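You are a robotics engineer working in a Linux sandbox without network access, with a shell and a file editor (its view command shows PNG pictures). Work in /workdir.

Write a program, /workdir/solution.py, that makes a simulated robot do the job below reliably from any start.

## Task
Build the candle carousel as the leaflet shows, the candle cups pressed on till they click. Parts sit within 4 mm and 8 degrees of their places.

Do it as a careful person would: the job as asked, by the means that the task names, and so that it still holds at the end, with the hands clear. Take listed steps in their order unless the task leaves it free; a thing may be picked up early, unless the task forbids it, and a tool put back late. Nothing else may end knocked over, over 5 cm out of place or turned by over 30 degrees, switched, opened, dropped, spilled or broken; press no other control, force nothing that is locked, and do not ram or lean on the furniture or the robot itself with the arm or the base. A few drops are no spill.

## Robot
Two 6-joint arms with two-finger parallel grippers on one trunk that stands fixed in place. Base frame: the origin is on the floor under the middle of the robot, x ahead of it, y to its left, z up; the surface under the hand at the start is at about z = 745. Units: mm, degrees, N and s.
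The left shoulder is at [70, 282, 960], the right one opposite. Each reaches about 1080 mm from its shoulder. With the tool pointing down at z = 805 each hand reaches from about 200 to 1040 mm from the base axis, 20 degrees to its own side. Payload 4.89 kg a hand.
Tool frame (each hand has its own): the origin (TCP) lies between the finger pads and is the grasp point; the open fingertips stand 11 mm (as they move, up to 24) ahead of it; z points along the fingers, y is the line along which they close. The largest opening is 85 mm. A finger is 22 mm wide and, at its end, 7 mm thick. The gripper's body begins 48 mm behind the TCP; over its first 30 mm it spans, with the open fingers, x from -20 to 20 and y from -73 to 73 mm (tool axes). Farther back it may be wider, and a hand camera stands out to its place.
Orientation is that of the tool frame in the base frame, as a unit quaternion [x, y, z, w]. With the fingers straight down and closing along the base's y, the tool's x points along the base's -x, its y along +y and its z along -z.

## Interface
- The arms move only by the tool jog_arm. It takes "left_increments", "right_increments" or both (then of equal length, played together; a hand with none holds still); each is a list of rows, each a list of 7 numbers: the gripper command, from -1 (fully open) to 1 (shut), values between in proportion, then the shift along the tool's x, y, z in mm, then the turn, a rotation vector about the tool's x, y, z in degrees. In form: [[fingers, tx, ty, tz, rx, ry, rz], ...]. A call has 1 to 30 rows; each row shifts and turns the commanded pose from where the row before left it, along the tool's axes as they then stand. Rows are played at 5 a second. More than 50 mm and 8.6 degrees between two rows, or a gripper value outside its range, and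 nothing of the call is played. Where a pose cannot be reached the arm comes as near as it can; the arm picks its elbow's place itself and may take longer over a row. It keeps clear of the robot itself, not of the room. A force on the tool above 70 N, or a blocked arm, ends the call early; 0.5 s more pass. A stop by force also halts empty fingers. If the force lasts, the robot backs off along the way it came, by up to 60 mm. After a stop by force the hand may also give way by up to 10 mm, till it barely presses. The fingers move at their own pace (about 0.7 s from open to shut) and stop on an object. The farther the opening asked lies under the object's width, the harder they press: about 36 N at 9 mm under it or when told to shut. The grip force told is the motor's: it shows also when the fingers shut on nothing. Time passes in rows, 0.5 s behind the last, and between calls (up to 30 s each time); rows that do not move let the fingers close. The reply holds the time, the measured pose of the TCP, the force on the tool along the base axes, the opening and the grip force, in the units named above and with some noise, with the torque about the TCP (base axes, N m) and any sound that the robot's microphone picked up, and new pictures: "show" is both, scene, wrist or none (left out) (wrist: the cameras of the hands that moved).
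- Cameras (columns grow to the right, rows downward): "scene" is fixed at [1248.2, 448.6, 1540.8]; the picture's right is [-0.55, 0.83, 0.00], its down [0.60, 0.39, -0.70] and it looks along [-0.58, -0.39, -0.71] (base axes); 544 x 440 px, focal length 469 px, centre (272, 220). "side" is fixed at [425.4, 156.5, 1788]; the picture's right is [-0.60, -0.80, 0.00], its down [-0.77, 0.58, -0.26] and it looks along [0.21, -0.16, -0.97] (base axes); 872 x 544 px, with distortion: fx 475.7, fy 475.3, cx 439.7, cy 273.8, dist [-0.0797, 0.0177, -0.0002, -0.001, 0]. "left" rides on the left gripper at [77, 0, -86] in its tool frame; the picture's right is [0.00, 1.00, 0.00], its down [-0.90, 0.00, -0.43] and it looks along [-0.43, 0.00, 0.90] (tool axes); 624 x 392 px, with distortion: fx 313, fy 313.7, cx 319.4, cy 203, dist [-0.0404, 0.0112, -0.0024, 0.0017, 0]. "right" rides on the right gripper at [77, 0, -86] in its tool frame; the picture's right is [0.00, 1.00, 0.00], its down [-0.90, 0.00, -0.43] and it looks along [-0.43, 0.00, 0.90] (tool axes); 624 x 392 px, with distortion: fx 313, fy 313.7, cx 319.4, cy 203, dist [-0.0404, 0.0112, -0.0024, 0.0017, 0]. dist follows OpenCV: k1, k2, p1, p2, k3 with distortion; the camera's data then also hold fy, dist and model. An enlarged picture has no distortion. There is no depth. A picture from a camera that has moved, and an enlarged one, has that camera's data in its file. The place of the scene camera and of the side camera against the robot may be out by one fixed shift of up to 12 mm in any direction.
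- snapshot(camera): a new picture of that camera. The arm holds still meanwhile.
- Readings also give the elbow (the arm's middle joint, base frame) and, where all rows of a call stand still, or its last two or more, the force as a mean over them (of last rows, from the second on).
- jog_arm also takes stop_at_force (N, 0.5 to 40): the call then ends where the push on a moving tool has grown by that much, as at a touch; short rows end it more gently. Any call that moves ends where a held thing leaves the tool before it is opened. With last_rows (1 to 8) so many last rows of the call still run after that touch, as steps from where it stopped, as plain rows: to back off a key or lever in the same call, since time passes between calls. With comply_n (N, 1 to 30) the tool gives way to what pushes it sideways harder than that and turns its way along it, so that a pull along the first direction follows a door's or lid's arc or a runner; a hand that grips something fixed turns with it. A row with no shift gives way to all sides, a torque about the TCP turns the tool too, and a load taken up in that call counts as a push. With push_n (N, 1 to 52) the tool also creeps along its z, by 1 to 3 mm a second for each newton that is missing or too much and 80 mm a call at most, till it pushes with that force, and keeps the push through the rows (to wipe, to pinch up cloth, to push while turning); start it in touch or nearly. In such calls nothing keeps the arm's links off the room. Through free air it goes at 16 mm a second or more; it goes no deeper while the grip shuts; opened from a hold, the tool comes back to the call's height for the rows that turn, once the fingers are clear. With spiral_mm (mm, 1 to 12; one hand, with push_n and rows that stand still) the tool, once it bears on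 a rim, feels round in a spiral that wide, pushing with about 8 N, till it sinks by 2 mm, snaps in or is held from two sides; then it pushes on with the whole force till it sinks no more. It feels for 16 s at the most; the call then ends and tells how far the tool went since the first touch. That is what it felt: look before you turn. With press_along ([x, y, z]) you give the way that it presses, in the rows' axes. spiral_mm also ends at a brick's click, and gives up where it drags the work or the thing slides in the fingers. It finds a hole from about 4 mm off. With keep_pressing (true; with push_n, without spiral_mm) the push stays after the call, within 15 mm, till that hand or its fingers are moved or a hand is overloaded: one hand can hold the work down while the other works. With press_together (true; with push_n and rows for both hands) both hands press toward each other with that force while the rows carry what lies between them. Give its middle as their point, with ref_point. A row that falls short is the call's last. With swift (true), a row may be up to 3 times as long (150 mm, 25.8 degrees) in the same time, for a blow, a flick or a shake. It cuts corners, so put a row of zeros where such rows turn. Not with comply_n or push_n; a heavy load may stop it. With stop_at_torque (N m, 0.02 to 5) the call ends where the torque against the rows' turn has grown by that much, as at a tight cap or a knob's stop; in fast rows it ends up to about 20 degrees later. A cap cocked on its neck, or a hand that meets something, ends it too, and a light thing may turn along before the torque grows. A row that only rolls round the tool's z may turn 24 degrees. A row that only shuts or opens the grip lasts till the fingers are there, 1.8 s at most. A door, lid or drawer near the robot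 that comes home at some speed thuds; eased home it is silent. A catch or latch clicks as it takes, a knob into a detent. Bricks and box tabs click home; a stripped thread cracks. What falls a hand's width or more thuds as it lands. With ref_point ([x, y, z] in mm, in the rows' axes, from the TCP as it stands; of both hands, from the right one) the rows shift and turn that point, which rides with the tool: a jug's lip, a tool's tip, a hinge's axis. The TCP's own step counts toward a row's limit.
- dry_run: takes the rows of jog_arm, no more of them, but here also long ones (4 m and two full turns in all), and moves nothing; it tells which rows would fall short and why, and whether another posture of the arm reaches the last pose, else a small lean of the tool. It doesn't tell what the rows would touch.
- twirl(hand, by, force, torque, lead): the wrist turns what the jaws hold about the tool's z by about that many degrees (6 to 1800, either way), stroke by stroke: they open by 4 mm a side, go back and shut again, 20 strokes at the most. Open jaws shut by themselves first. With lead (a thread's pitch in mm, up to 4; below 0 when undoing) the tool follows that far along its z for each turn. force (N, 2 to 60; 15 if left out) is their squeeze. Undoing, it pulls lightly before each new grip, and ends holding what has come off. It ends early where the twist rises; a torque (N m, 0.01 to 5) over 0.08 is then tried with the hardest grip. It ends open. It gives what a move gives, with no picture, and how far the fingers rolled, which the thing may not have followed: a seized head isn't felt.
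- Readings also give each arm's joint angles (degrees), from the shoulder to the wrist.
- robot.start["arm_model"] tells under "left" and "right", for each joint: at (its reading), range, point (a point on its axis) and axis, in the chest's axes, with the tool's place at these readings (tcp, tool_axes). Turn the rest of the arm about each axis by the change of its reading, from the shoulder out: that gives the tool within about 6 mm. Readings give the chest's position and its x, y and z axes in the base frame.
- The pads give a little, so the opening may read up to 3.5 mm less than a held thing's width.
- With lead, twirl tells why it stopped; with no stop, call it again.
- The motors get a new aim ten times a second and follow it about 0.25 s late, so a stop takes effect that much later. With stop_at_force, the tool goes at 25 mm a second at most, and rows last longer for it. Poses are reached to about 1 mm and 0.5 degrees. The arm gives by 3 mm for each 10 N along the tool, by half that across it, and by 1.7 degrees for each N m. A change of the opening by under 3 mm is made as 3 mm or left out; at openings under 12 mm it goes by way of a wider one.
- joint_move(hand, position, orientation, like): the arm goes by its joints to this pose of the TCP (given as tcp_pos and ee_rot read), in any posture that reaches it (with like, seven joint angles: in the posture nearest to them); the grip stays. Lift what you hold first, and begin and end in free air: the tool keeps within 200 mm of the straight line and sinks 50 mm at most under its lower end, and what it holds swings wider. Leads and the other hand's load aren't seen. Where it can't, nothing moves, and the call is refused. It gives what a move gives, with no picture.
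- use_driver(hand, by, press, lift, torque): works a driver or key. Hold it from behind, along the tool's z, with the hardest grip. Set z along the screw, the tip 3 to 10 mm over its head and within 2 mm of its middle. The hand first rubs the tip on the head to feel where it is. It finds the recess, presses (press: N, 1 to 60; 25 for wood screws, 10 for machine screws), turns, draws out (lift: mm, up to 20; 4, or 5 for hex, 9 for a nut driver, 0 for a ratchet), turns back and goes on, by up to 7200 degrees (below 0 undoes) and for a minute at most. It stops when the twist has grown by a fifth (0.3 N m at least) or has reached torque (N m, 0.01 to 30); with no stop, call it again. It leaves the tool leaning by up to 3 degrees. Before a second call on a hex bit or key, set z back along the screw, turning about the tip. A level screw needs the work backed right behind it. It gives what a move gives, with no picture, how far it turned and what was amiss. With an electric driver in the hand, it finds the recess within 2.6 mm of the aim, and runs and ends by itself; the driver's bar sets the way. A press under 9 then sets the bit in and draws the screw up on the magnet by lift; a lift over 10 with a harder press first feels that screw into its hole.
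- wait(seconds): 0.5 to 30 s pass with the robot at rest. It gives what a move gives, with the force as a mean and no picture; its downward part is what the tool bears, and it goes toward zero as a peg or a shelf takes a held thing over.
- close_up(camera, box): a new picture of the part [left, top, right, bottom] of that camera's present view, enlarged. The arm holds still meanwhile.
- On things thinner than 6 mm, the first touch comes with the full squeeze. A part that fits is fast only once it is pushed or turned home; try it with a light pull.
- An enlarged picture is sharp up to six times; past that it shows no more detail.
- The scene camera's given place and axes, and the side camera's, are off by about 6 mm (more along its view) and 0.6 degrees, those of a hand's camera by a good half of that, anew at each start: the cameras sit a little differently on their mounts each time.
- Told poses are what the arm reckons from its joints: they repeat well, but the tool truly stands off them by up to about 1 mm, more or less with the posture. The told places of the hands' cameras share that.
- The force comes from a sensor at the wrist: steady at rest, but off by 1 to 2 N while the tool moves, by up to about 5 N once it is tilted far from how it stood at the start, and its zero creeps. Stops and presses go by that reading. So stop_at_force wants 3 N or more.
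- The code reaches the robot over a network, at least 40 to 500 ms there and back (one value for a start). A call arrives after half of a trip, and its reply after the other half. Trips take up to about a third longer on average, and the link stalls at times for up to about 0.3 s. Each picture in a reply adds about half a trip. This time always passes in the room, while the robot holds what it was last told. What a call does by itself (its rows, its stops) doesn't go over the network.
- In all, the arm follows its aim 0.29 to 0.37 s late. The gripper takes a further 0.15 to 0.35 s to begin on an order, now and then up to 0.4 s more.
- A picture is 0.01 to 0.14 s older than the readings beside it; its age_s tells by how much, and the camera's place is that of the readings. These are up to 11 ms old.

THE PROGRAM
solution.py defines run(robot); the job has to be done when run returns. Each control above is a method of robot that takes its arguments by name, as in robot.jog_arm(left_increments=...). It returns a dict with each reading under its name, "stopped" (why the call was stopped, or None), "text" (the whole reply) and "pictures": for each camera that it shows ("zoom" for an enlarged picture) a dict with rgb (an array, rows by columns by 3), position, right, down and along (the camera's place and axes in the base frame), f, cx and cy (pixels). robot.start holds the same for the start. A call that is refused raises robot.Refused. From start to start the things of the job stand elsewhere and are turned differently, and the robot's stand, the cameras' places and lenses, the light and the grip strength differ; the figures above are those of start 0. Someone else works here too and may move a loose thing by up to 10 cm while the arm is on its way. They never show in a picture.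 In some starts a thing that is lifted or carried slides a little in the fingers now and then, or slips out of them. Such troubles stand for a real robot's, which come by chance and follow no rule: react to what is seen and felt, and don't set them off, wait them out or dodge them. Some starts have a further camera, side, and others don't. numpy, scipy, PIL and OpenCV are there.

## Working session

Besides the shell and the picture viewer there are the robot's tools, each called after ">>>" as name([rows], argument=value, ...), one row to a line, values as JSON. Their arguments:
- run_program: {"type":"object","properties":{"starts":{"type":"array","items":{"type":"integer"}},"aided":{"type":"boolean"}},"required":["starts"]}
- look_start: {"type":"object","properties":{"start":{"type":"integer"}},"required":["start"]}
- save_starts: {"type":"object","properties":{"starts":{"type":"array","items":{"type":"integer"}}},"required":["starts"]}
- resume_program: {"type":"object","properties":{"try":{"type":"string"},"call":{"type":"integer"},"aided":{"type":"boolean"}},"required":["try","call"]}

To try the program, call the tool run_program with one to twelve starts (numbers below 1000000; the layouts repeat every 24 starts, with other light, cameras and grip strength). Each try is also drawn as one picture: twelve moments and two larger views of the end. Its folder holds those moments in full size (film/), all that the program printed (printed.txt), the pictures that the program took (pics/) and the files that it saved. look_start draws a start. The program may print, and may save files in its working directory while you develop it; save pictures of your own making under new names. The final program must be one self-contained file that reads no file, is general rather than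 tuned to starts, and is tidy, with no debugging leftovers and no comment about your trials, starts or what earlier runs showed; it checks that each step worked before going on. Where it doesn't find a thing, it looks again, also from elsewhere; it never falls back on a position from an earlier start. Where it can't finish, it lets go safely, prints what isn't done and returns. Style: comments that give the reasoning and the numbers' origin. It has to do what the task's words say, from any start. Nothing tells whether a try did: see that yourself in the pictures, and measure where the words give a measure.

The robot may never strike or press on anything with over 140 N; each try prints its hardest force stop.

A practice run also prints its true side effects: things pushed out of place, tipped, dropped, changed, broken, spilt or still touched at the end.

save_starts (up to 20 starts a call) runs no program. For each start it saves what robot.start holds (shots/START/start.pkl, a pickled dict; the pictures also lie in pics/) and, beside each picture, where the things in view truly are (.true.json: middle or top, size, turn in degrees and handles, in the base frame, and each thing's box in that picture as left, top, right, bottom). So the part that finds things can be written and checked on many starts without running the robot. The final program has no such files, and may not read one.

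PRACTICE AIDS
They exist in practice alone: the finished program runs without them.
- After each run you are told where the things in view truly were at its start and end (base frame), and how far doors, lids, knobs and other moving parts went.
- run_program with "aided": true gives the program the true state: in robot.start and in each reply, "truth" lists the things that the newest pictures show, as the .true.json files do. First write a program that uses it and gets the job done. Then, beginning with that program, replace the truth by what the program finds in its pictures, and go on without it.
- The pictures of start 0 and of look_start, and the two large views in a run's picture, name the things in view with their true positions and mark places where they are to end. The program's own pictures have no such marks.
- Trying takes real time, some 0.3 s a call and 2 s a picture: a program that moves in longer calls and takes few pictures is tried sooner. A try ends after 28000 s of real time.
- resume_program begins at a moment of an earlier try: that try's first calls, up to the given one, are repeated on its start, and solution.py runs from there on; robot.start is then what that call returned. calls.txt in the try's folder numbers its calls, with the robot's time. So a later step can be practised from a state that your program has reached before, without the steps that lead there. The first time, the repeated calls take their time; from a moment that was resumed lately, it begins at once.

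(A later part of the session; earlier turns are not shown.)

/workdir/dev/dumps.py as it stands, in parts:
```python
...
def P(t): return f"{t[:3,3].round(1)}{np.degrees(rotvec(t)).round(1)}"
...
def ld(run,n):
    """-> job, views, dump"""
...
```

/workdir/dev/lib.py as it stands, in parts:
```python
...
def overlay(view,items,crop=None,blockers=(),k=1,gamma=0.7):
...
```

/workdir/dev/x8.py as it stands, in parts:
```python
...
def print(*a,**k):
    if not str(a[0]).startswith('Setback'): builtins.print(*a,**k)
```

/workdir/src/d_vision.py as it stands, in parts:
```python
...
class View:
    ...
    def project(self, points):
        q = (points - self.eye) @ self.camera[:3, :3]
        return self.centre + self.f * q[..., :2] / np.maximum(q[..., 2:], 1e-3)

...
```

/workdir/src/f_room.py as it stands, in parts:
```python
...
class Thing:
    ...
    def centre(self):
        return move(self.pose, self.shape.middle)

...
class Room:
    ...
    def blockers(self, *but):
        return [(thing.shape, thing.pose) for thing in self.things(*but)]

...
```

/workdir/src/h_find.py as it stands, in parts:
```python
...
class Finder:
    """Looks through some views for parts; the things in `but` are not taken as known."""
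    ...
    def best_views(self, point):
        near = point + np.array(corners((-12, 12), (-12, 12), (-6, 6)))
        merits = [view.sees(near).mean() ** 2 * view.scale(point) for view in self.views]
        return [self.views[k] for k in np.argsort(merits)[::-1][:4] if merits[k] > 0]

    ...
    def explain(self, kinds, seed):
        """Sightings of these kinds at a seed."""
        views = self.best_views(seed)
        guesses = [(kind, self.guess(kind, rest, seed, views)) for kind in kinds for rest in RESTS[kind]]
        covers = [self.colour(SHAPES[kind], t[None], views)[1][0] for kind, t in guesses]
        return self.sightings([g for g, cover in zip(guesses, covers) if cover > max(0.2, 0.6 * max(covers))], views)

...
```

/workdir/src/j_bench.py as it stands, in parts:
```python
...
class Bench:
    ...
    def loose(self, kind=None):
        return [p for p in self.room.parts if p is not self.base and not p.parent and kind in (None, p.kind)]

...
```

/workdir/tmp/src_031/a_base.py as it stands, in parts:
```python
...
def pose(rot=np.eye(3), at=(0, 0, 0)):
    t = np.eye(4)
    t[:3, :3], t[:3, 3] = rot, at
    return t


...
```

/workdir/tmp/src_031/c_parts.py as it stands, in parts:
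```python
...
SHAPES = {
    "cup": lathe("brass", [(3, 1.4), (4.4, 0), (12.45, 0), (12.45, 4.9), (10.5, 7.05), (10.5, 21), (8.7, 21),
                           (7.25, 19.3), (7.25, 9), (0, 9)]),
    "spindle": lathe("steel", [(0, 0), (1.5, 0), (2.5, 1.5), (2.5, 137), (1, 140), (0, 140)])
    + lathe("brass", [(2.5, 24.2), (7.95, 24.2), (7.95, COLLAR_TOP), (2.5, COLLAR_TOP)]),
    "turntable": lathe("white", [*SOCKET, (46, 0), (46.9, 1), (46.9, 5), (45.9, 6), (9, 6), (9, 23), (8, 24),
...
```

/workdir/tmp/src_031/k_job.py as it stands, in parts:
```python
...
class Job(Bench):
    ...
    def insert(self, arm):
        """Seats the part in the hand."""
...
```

```bash
cd /workdir/dev && export OMP_NUM_THREADS=1 OPENBLAS_NUM_THREADS=1 && sed -n '/review d057/,/fetch hub/p' ../runs/030_start322/log.txt | cut -c1-200; cat > /tmp/a.py <<'E'
import sys; sys.path.insert(0,'/workdir/dev')
from dumps import *
ims=[]
for n in (53,57,1):
    j,views,D=ld('030_start322',n)
    f=Finder(j.room,views,j.loose('candle'));seed=np.array([607,323,752.]);vs=f.best_views(seed)
    seen=sorted(f.explain(['candle'],seed),key=lambda s:-s.score)
    print(n,[(s.centre.round().tolist(),s.pose[:3,2].round(1).tolist(),round(s.edges,2),round(s.colour,2)) for s in seen[:5]])
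    for v in vs[:3]:
        im=overlay(v,[(SHAPES['candle'],seen[0].pose)],k=2);c=(v.project(seed[None])[0]*2).astype(int)
        ims.append(cv2.getRectSubPix(im,(600,500),tuple(map(float,c))))
cv2.imwrite('/workdir/tmp/a.png',np.vstack([np.hstack(ims[i:i+3]) for i in (0,3,6)]))
E
python3 /tmp/a.py
```

```text
  934  123   review d057 3 gone ['candle[610 323 750]t90'] new ['candle[612 323 751]t90'] moved [] missing {}
  934  123   plan candle[612 323 751]t90 left  close [-0.  1. -0.] dir [ 0.5  0.  -0.9] cost 3.6 tip [-3.9  0.  21.8] w 13.8 27 tilts 60 30 target 0 of 1 0.4s
  948  124   creep 6 True off [ 0.3 -0.4  0.2 -0.   0.3 -0.2] F [3.1 0.  0.5] w 26.8
  956  124   hold [-0.5  0.2  0.2 -0.4 -0.4  0.3] sup 0.30 w 13.6 d058
  956  124  > insert left d059 call 488
  965  125   follow cup True [ 0.4  0.2 -0.2  0.  -0.4 -0. ] yaw -0 
  970  126   hold [-0.3 -0.2  0.7  0.1 -0.4  0. ] sup 0.25 w 13.6 d060
  970  126   follow cup True [-0.  -0.   0.1 -0.   0.   0. ] yaw -0 
  973  126   creep 6 True off [-0.   0.1  0.  -0.2 -0.2  0.1] F [-0.5  1.1  0.7] w 13.6
  976  126   creep 5 False off [ 1.6 -0.4  6.6 -0.1 -0.3  0.1] F [0.2 0.6 1.6] w 13.6
  978  126   creep 8 False off [ 1.3 -0.5  6.6  0.  -0.6  0.3] F [-0.2  1.1  1.3] w 13.6
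  980  126   creep 12 True off [ 1.1 -0.5  6.5 -0.  -0.7 -0.1] F [ 1.1  3.  12.3] w 13.6
  980  126  > insert left d061 call 500
  988  126   follow cup True [-2.  -0.2  0.7  0.  -0.1 -0. ] yaw -0 
  992  127   hold [-0.4  0.1  0.1  0.  -0.3 -0.1] sup 0.36 w 13.6 d062
  992  127   follow cup True [ 0.   0.  -0.  -0.   0.1  0. ] yaw -0 
  996  127   creep 6 True off [-0.3 -0.4  0.2  0.   0.  -0.2] F [0.1 0.2 0.7] w 13.6
  999  127   creep 5 False off [ 1.2 -0.1  8.1 -0.1 -0.6 -0.2] F [0.3 0.8 0.2] w 13.6
 1001  127   creep 8 False off [ 1.4 -0.3  6.2  0.  -0.2  0.1] F [ 1.7 -0.3  1.2] w 13.6
 1010  127   follow cup True [-0.7  0.3 -0.7 -0.1  0.3  0. ] yaw 0 
 1010  128   sits candle True [-0.1 -0.1 -1. ][-0.2  0.2  2.9]
 1010  128   verified candle[770 -75 811]t0
 1010  128  > fetch hub d063 call 518
53 [([604.0, 323.0, 752.0], [-1.0, 0.0, 0.0], np.float64(0.76), np.float64(0.43)), ([604.0, 323.0, 752.0], [-1.0, 0.0, 0.0], np.float64(0.76), np.float64(0.43)), ([604.0, 323.0, 752.0], [-1.0, 0.0, 0.0], np.float64(0.76), np.float64(0.43)), ([604.0, 323.0, 752.0], [-1.0, 0.0, 0.0], np.float64(0.76), np.float64(0.43)), ([604.0, 323.0, 752.0], [-1.0, 0.0, 0.0], np.float64(0.75), np.float64(0.43))]
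57 [([604.0, 323.0, 751.0], [-1.0, 0.0, 0.0], np.float64(0.79), np.float64(0.45)), ([604.0, 323.0, 751.0], [-1.0, 0.0, 0.0], np.float64(0.79), np.float64(0.44)), ([604.0, 323.0, 751.0], [-1.0, 0.0, 0.0], np.float64(0.79), np.float64(0.44)), ([604.0, 323.0, 751.0], [-1.0, -0.0, 0.0], np.float64(0.79), np.float64(0.45)), ([604.0, 323.0, 751.0], [-1.0, 0.0, 0.0], np.float64(0.79), np.float64(0.44))]
1 [([604.0, 323.0, 753.0], [-1.0, -0.0, -0.0], np.float64(0.73), np.float64(0.41)), ([604.0, 323.0, 753.0], [-1.0, -0.0, -0.0], np.float64(0.74), np.float64(0.4)), ([604.0, 323.0, 753.0], [-1.0, -0.0, -0.0], np.float64(0.73), np.float64(0.41)), ([604.0, 323.0, 753.0], [-1.0, -0.0, -0.0], np.float64(0.73), np.float64(0.4)), ([604.0, 323.0, 751.0], [-1.0, 0.0, 0.1], np.float64(0.69), np.float64(0.41))]Traceback (most recent call last):
  File "/tmp/a.py", line 12, in <module>
    cv2.imwrite('/workdir/tmp/a.png',np.vstack([np.hstack(ims[i:i+3]) for i in (0,3,6)]))
                                     ~~~~~~~~~^^^^^^^^^^^^^^^^^^^^^^^^^^^^^^^^^^^^^^^^^^
    return _nx.concatenate(arrs, 0, dtype=dtype, casting=casting)
           ~~~~~~~~~~~~~~~^^^^^^^^^^^^^^^^^^^^^^^^^^^^^^^^^^^^^^^
ValueError: all the input array dimensions except for the concatenation axis must match exactly, but along dimension 1, the array at index 0 has size 1800 and the array at index 2 has size 1200
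```

View /workdir/tmp/a.png

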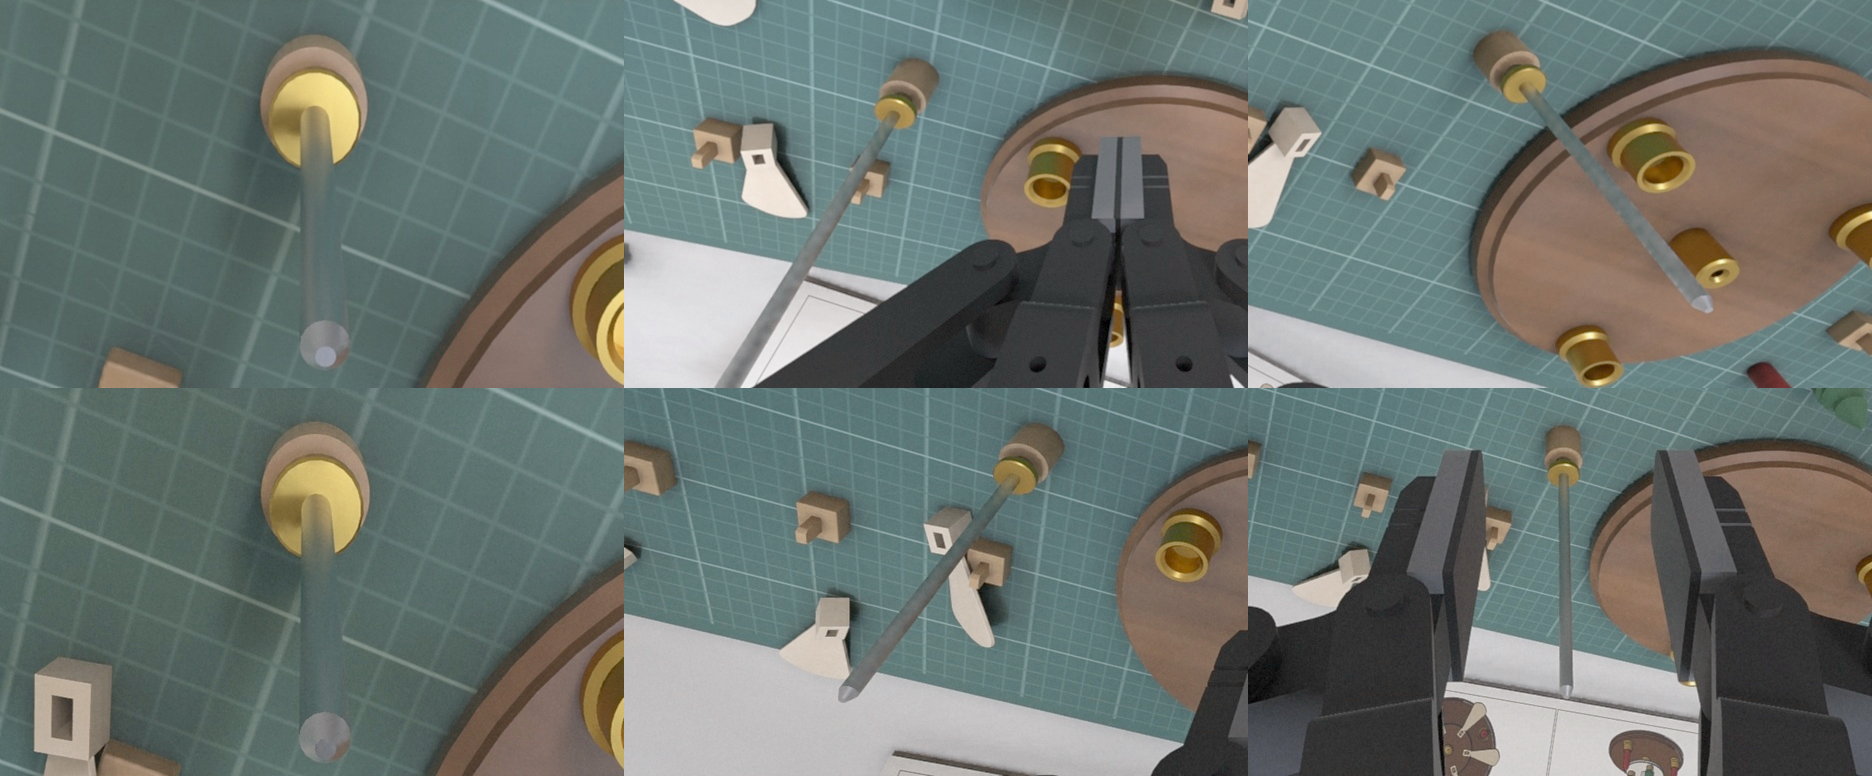

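```bash
cd /workdir/dev && export OMP_NUM_THREADS=1 OPENBLAS_NUM_THREADS=1 && ls ../runs/030_start322 | grep -v '^d[0-9]'; ls ../runs/030_start322/film; cat > /tmp/a.py <<'E'
import sys; sys.path.insert(0,'/workdir/dev')
from dumps import *
j,views,D=ld('030_start322',57);print('before',[P(p.pose) for p in j.loose('candle')],[p.pose[:3,2] for p in j.loose('candle')])
ims=[]
for n in (58,60,62):
    j,views,D=ld('030_start322',n);k,h=views[0].blockers[-1]
    ims.append(overlay(views[0],[(k,h)]))
ps=sorted(glob.glob('/workdir/runs/030_start322/pics/*.png'))
print(len(ps))
ims+=[cv2.resize(cv2.imread(p),ims[0].shape[1::-1]) for p in ps[-3:]] or [ims[0]*0]*3
ims=[cv2.resize(i,(624,388)) for i in ims]
cv2.imwrite('/workdir/tmp/b.png',np.vstack([np.hstack(ims[i:i+3]) for i in (0,3)]))
E
python3 /tmp/a.py
```

```text
calls.txt
film
film.png
log.txt
pics
printed.txt
solution.py
start.pkl
00_0s.png
01_49s.png
02_116s.png
03_164s.png
04_266s.png
05_370s.png
06_574s.png
07_790s.png
08_978s.png
09_1143s.png
10_1412s.png
11_1581s.png
before ['[579.6 322.8 750.6][120.4  14.  119.7]'] [array([ 1.  , -0.  , -0.01])]
266
```

View /workdir/tmp/b.png

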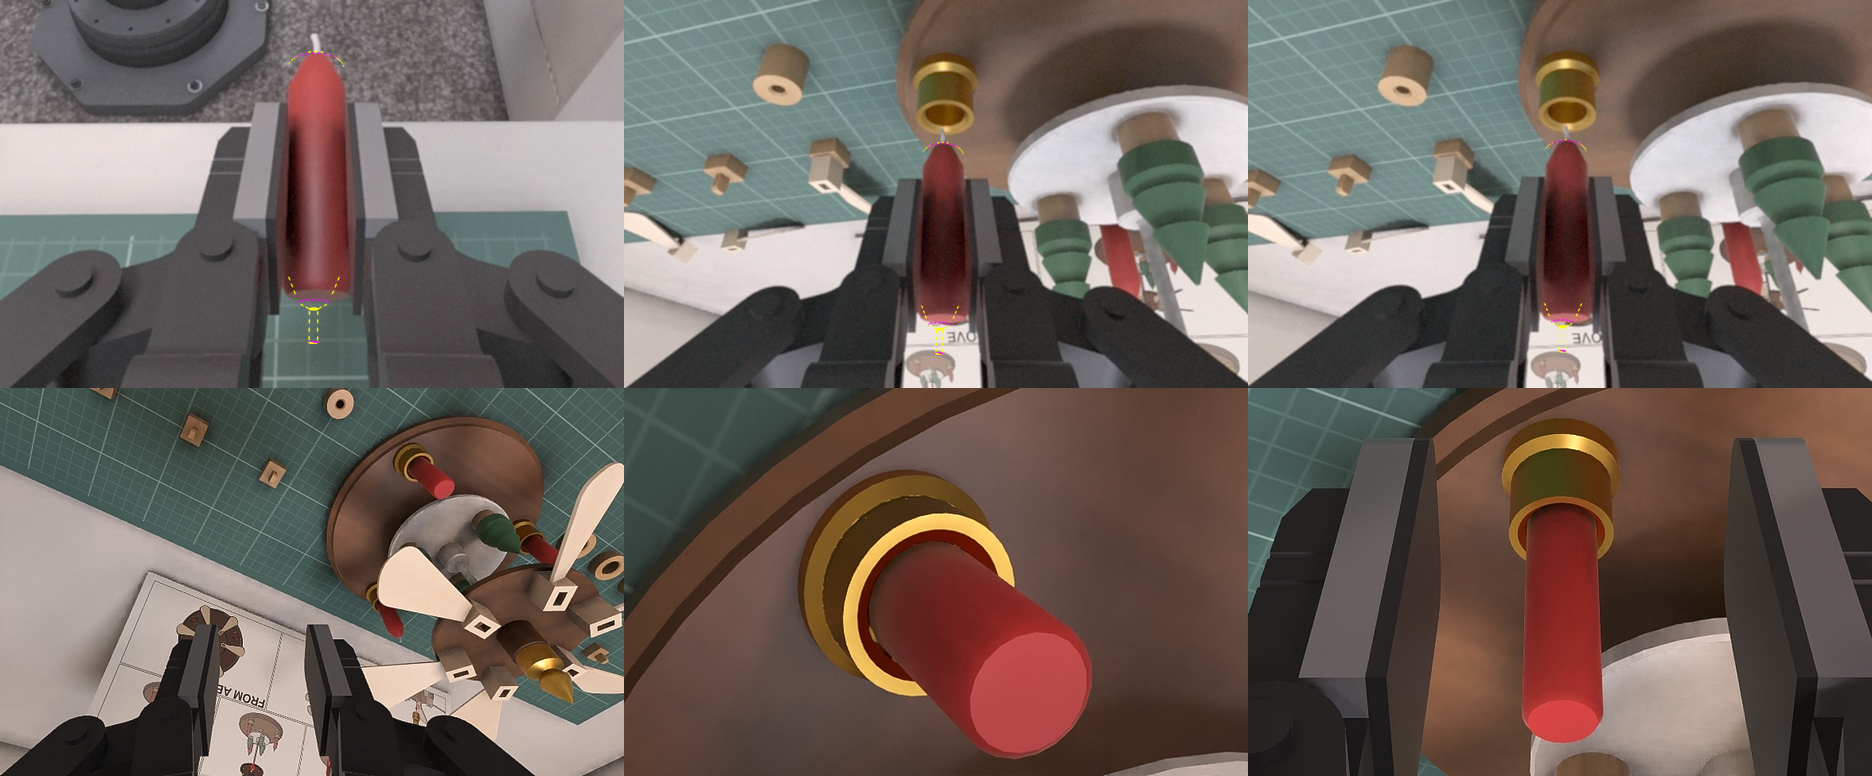

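```bash
cd /workdir && wc -l src/*.py && cat src/j_bench.py
```

```text
    96 src/a_base.py
   157 src/b_shapes.py
   109 src/c_parts.py
   187 src/d_vision.py
   247 src/e_arm.py
   259 src/f_room.py
   106 src/g_layout.py
   285 src/h_find.py
   360 src/i_plan.py
   344 src/j_bench.py
   338 src/k_job.py
  2488 total


# ---------------------------------------------------------------------------------------------
# Looking round the bench, and keeping the room's model true to it.
# ---------------------------------------------------------------------------------------------

# In the leaflet's order: what each kind goes on, its seats there, and how far it slides to get home.
SEATS = {"cup": ("base", [shift(ring(PIN_CIRCLE, a, BASE_TOP)) for a in (0, 120, 240)], 6),
         "spindle": ("base", [shift(BASE_TOP * Z)], BUSH_TOP - BASE_TOP),
         "turntable": ("spindle", [shift(COLLAR_TOP * Z) @ turn(Z, 60)], 140 - COLLAR_TOP),
         "tree": ("turntable", [shift(ring(PEG_CIRCLE, a, 6)) for a in (0, 120, 240)], 9),
         "candle": ("cup", [shift(9 * Z)], 12),
         "hub": ("spindle", [shift(122 * Z) @ turn(Z, 30)], 18),
         "vane": ("hub", [turn(Z, a) @ shift([TAB_CIRCLE, 0, 6]) for a in range(0, 360, 60)], 12),
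         "finial": ("hub", [shift(24 * Z)], 8)}
WORKTOP = np.array([(-195, -530), (260, 500)])  # where parts can lie within reach, in the mat's frame


class Impasse(Exception):
    """The job cannot be finished."""


def seat_pose(kind, parent, seat):
    return parent.pose @ SEATS[kind][1][seat]


def first_sight(robot, arms):
    """The mat's pose from the first pictures; failing that, from new ones with the hands higher and tipped outward."""
    pictures = robot.start["pictures"]
    for _ in range(3):
        views = {name: whole_view(picture) for name, picture in pictures.items()}
        mat = find_mat(list(views.values()))
        if mat is not None:
            return fit(MAT + BASE.placed(BASE_ON_MAT), mat, [views[arm.name] for arm in arms],
                       belief((10, 10, 1), (0.1, 0.1, 1.5)), 15)
        for arm in arms:
            arm.go(shift(40 * Z) @ arm.aim @ turn(Y, -8))
            arm.rest = arm.at
        pictures = {name: robot.snapshot(camera=name)["pictures"][name] for name in pictures}
    raise Impasse("the mat with the kit is nowhere to be seen")


class Bench:
    """Only one arm is out over the mat at a time; the other one waits, drawn back."""

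    def __init__(self, robot):
        self.arms = [Arm(robot, name) for name in ("left", "right")]
        self.room = Room(self.arms, first_sight(robot, self.arms))
        self.base = self.room.base
        self.ready, self.active = [], None  # the arms whose cameras are calibrated, and the one that is out
        self.random = np.random.default_rng(2)

    # Getting about

    def travel(self, arm, goal, opening=None):
        """Takes the tool through free air to the goal. Tells whether there was a way.

        The fingers are set only there: where the way begins, the spindle may still stand between their links.
        """
        arm.withdraw()
        start, path = arm.aim, self.room.route(arm, goal)
        if path and not arm.jog(path):
            row = int(np.argmin([norm(t[:3, 3] - arm.at[:3, 3]) for t in path]))
            arm.way_out = [start, start, *path][row]  # two rows back along the way it came
            arm.balked.append(goal)
            raise Setback(f"the {arm.name} arm was stopped on its way", arm.at[:3, 3])
        if path and opening not in (None, arm.asked):
            arm.grip(opening)
        return bool(path)

    def enter(self, arm, tool, way, height, opening=None):
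        """Goes to free air along `way` from a tool pose, and from there in to that height over it."""
        self.use(arm)
        arm.balked.append(tool)  # until it has got there
        if not self.travel(arm, shift(way) @ tool, opening):
            raise Setback(f"the {arm.name} arm finds no way")
        arm.way_out = arm.aim
        if norm(way) > height and not arm.creep(shift(height * unit(way)) @ tool):
            raise Setback("something is in the hand's way", tool[:3, 3])
        arm.balked.pop()

    def park(self, arm):
        toward = heading(self.room.mat[:3, 3] - arm.kin.shoulder)
        for reach, part, height in itertools.product((370, 430, 500), (0.3, 0.6, 1), (1080, 1020)):
            place = arm.kin.shoulder * [1, 1, 0] + ring(reach, part * toward, height)
            if self.travel(arm, shift(place) @ leaning(0, 0, part * toward), 0):
                break
        arm.rest = arm.at

    def use(self, arm):
        if self.active not in (None, arm):
            self.park(self.active)
        self.active = arm

    def arm_for(self, point, loyalty=80.0):
        """The nearer arm; the one that is out stays at work unless it is that much farther off."""
        if self.active and self.active.held:
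            return self.active
        return min(self.ready, key=lambda arm: norm(point - arm.kin.shoulder) - loyalty * (arm is self.active))

    def views_of(self, arm, points, count, but=(), turns=None, **options):
        """Pictures of these points from different sides."""
        self.use(arm)
        arm.withdraw()
        toward = heading(points.mean(0) - arm.kin.shoulder)
        turns = turns or [leaning(toward, tilt, toward) for tilt in (10, 0, 30)]
        tools = self.room.outlooks(arm, points, turns, count, but, **options)
        tools.sort(key=lambda tool: norm(tool[:3, 3] - arm.aim[:3, 3]))
        return [arm.look(points) for tool in tools if self.travel(arm, tool)]

    # Getting started

    def feel(self, arm, base):
        """The base's pose with its height as a fingertip finds it, and how sure that height is.

        Pictures alone leave a doubt of about 1 mm between the base's height and the camera's.
        """
        toward = heading(base[:3, 3] - arm.kin.shoulder)
        tool = shift(base[:3, 3] + ring(-40, toward, BASE_TOP + fingertip(0))) @ leaning(0, 0, toward)
        way, gap = self.room.shaft(arm, shift(15 * Z) @ tool, Z, 0, self.room.things())
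        if gap >= TIGHTEST:
            self.enter(arm, tool, way + 15 * Z, 5, 0)
            if not arm.creep(shift(-5 * Z) @ tool, 3, 1) and abs(arm.at[2, 3] - tool[2, 3]) < 3:
                return shift((arm.at[2, 3] - tool[2, 3]) * Z) @ base, 0.1
        return base, 3

    def calibrate(self, arm):
        """Learns how a hand's camera sits, with the hand turned and tipped every way over the base."""
        toward, views = heading(self.base.centre - arm.kin.shoulder), []
        for tilt, roll in ((30, 0), (10, 90), (15, 170), (0, 0), (10, -90), (30, -110)):
            views += self.views_of(arm, self.base.outline(9), 1, [self.base], [leaning(toward, tilt, toward - roll)])
        if len(views) < 3:
            return
        mount, base = fit_mount(self.base.pose, 3, views)
        if support(BASE, base, views) < 0.55:
            self.find_base(views)
            return
        mount, base = fit_mount(*self.feel(arm, base), views)
        if not self.ready:
            self.base.pose = base
            self.room.lay_out(shift((base[2, 3] - self.room.mat[2, 3]) * Z) @ self.room.mat)
        arm.mount, arm.tint = mount, mat_tint(views, self.room.mat, self.room.blockers())
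        if norm(self.base.pose[:3, 3] - base[:3, 3]) < 3:  # Any more than that, and the base has been moved.
            arm.bias = self.base.pose[:3, 3] - base[:3, 3]
        else:
            self.base.pose = base
        self.ready.append(arm)

    def get_bearings(self):
        for arm in self.arms:
            self.park(arm)
        for arm in self.arms * 2:
            if arm not in self.ready and norm(self.base.centre - arm.kin.shoulder) < 1060:
                self.calibrate(arm)
        if not self.ready:
            raise Impasse("no hand camera gets a clear view of the base")
        mat = self.room.mat
        behind = move(mat, corners(np.linspace(180, 400, 3), np.linspace(-300, 300, 5), (0, 220)))
        for arm in self.ready[::-1]:
            toward = heading(behind.mean(0) - arm.kin.shoulder)
            turns = [leaning(toward, tilt, heading(mat[:3, 0])) for tilt in (30, 15)]
            leaflet = find_leaflet(self.views_of(arm, behind, 3, turns=turns, distances=(450, 550)), mat)
            if leaflet:
                self.room.leaflet = leaflet
                break
        views = self.sweep()
        whole = join([MAT] + [shape.placed(t) for shape, t in FIXTURES])
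        self.room.lay_out(fit(whole, mat, views, belief((5, 5, 0.02), (0.01, 0.01, 1)), 8, [(BASE, self.base.pose)]))
        # The spindle has too little colour to be found by it, so its holder is the first place to look.
        self.room.parts.append(Thing("spindle", SHAPES["spindle"], self.room.mat @ FIXTURES[-1][1]))
        self.review(views, *WORKTOP, self.room.parts[-1])
        if not self.missing().get("spindle"):
            self.room.clutter = SHAPES["candle"].high[2] + 6

    # Loose parts

    def loose(self, kind=None):
        return [p for p in self.room.parts if p is not self.base and not p.parent and kind in (None, p.kind)]

    def missing(self):
        """How many of each kind are unaccounted for."""
        known = [p.kind for p in self.room.parts] + [arm.held[0].kind for arm in self.arms if arm.held]
        return {kind: n - known.count(kind) for kind, n in KIT.items() if n > known.count(kind)}

    def sweep(self, jitter=0.0):
        """Pictures of the whole worktop, two of each of twelve overlapping tiles."""
        mat, views = self.room.mat, []
        tile = np.array(corners(np.linspace(-85, 85, 4), np.linspace(-140, 140, 4), (0, 30)))
        tiles = [move(mat, tile + [x, y, 0] + jitter * self.random.uniform(-1, 1, 3) * [1, 1, 0])
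                 for y in (-390, -140, 110, 360) for x in (-130, 10, 150)]
        for arm in sorted(self.ready, key=lambda arm: arm is not self.active):
            for points in tiles:
                if self.arm_for(points.mean(0), 0) is arm:
                    toward = heading(points.mean(0) - arm.kin.shoulder)
                    turns = [leaning(toward, tilt, heading(mat[:3, 0])) for tilt in (0, 15, 30)]
                    views += self.views_of(arm, points, 2, turns=turns, distances=(300, 380))
        return views

    def review(self, views, low, high, doubted=None):
        """Brings the loose parts up to date with the views, and looks for missing ones in a box of the mat's frame.

        A part is struck off if its colour has gone; the doubted one is unless its edges are confirmed too.
        """
        loose = self.loose()
        finder = Finder(self.room, views, loose)
        for part in loose:
            best = finder.best_views(part.centre)
            clear = [view for view in best if view.sees(part.outline(), finder.known).mean() > 0.8]
            if len(clear) >= 2 or part is doubted:
                seen = max(finder.sightings([(part.kind, part.pose)], best), key=lambda s: s.score)
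                if seen:
                    part.pose = seen.pose
                elif part is doubted or finder.judge(part.kind, part.pose, clear).colour < 0.15:
                    self.room.strike(part)
        if self.missing():
            found = Finder(self.room, views).find(self.missing(), low, high)
            self.room.parts += [Thing(seen.kind, SHAPES[seen.kind], seen.pose) for seen in found]
        for part in self.loose():
            self.adopt(part)

    def scan(self, point, radius, doubted=None):
        """Looks over the worktop round a point."""
        local = move(inv(self.room.mat), point)
        middle = np.clip(local[:2], *WORKTOP)
        low, high = np.clip([middle - radius, middle + radius], *WORKTOP)
        points = move(self.room.mat, corners(*np.linspace(low, high, 3).T, (0, np.clip(local[2], 20, 150))))
        self.review(self.views_of(self.arm_for(point), points, 3), low, high, doubted)

    def search(self, kind):
        """Looks for a missing part all over the worktop, and then closely wherever its colour shows."""
        views = self.sweep(40)
        self.review(views, *WORKTOP)
        if kind == "spindle":  # Upright in its holder or in the bush, it shows no colour of its own.
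            for t in (self.room.fixtures[-1].pose, seat_pose(kind, self.base, 0)):
                if kind in self.missing():
                    self.room.parts.append(Thing(kind, SHAPES[kind], t))
                    self.scan(self.room.parts[-1].centre, 40, self.room.parts[-1])
        for seed in list(itertools.islice(Finder(self.room, views).seeds(TELLING_PAINT[kind], *WORKTOP), 5)):
            if kind in self.missing():
                self.scan(seed, 25 + 1.5 * SHAPES[kind].radius)

    # The carousel

    def free_seats(self, kind):
        on, seats, _ = SEATS[kind]
        return [(parent, seat) for parent in self.room.parts for seat in range(len(seats))
                if parent.kind == on and (parent.parent or parent is self.base)
                and not any((p.kind, p.parent, p.seat) == (kind, parent, seat) for p in self.room.parts)]

    def mount(self, part, parent, seat):
        """Enters a part as being in its seat. Only a disc keeps the turn that it was seen to have."""
        part.parent, part.seat = parent, seat
        if part.kind not in PEG_PERIOD:
            self.room.set_pose(part, seat_pose(part.kind, parent, seat))

    @staticmethod
    def sits(kind, t, seat):
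        """Whether a part at this pose is home, well within the 4 mm and 8 degrees asked for.

        A disc that is level at the right height can only be on the spindle, whose own place is harder to measure.
        """
        miss = inv(seat) @ t
        askew = np.degrees(norm(rotvec(miss))) if kind == "vane" else angle_between(miss[:3, 2], Z)
        return abs(miss[2, 3]) < 2.2 and norm(miss[:2, 3]) < (10 if kind in PEG_PERIOD else 3.5) and askew < 6.5

    def adopt(self, part):
        """A loose part that is seen in a free seat belongs to the carousel."""
        for parent, seat in self.free_seats(part.kind):
            if self.sits(part.kind, part.pose, seat_pose(part.kind, parent, seat)):
                self.mount(part, parent, seat)

    def follow(self, thing, views, reach=3.0):
        """Measures anew where a piece of the carousel is: the base slides, the spindle leans and the discs spin."""
        fixed = [p for p in self.room.parts if p.parent is thing and "spindle" not in (p.kind, thing.kind)]
        shape = join([thing.shape] + [p.shape.placed(inv(thing.pose) @ p.pose) for p in fixed])
        blockers = self.room.blockers(thing, *fixed)
        guess, prior = thing.pose, belief((3, 3, 0.02), (0.01, 0.01, 3))
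        if thing.parent:
            guess, prior = seat_pose(thing.kind, thing.parent, thing.seat), belief((2, 2, 0.4), (1, 1, 3))
            guess = guess @ turn(Z, heading((inv(guess) @ thing.pose)[:3, 0]))
        starts = [thing.pose]
        if thing.kind == "spindle":  # With 1.1 degrees of play in the bush, its tip can sway by its own width.
            starts += [guess @ turn(ring(1, a), 1.1) for a in range(0, 360, 60)]
        t = max((fit(shape, guess, views, prior, reach, blockers, np.zeros(3), start) for start in starts),
                key=lambda t: support(shape, t, views, blockers))
        if thing.kind in PEG_PERIOD or reach > 3:
            half = 180 if fixed else PEG_PERIOD.get(thing.kind, 120) // 2
            spin = max(range(-half, half, 3),
                       key=lambda a: support(shape, t @ turn(Z, a), views[:2], blockers, 1.2) - abs(a) / 5000)
            t = fit(shape, guess @ turn(Z, spin), views, prior, 2, blockers, np.zeros(3), t @ turn(Z, spin))
        if support(shape, t, views, blockers) < 0.45:
            return False
        if thing.kind == "spindle":  # The discs on it are measured better by themselves.
            thing.pose = t
        else:
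            self.room.set_pose(thing, t)
        return True

    def find_base(self, views):
        """Finds the base by its colour after it has been moved, by up to 100 mm or a little more."""
        steps = np.arange(-126, 127, 6)
        poses = np.array([shift(self.room.mat[:3, :2] @ xy) for xy in corners(steps, steps)]) @ self.base.pose
        finder = Finder(self.room, views, [p for p in self.room.parts if p is self.base or p.parent])
        before = self.base.pose
        self.room.set_pose(self.base, poses[finder.colour(BASE, poses, views)[0].argmax()])
        if not self.follow(self.base, views, 8):
            self.room.set_pose(self.base, before)

    def seated(self, part, views):
        """Whether the views show a part in its seat."""
        if part.kind in ("spindle", *PEG_PERIOD):
            self.follow(part, views)
        seen = Finder(self.room, views, [part]).refine(part.kind, part.pose, views, 2)
        return seen.edges > 0.4 and self.sits(part.kind, seen.pose, seat_pose(part.kind, part.parent, part.seat))

    def verify(self, part):
        """Looks closely at a part that ought to be in its seat. If it is not, it counts as loose or as missing."""
        parent, arm, views = part.parent, self.arm_for(part.centre), []
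        both = part.outline(12) if parent is self.base else np.vstack([part.outline(), parent.outline()])
        for points, count, but in ((both, 2, [part, parent]), (part.outline(15), 3, [part])):
            views += self.views_of(arm, points, count, but)
            self.follow(parent, views)
            if self.seated(part, views):
                return True
        part.parent = part.seat = None
        self.scan(part.centre, 60, part)
        return part.parent is not None

    def inspect(self):
        """Goes over the whole carousel. Tells whether all its parts are still in their seats."""
        built = [p for p in self.room.parts if p.parent]
        points = np.vstack([p.outline() for p in [self.base, *built]])
        views = self.views_of(self.arm_for(self.base.centre), points, 4, [self.base, *built])
        if not self.follow(self.base, views):
            self.find_base(views)
        for disc in (p for p in built if p.kind in PEG_PERIOD):
            self.follow(disc, views)
        # From the top down: what bears a seated part is in its own seat, though little of it may show.
        # A cup that has clicked stays on.
        sound = True
        for part in sorted(built, key=lambda p: -list(SEATS).index(p.kind)):
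            if part.kind != "cup" and not any(p.parent is part for p in self.room.parts):
                sound &= self.seated(part, views) or self.verify(part)
        return sound
```

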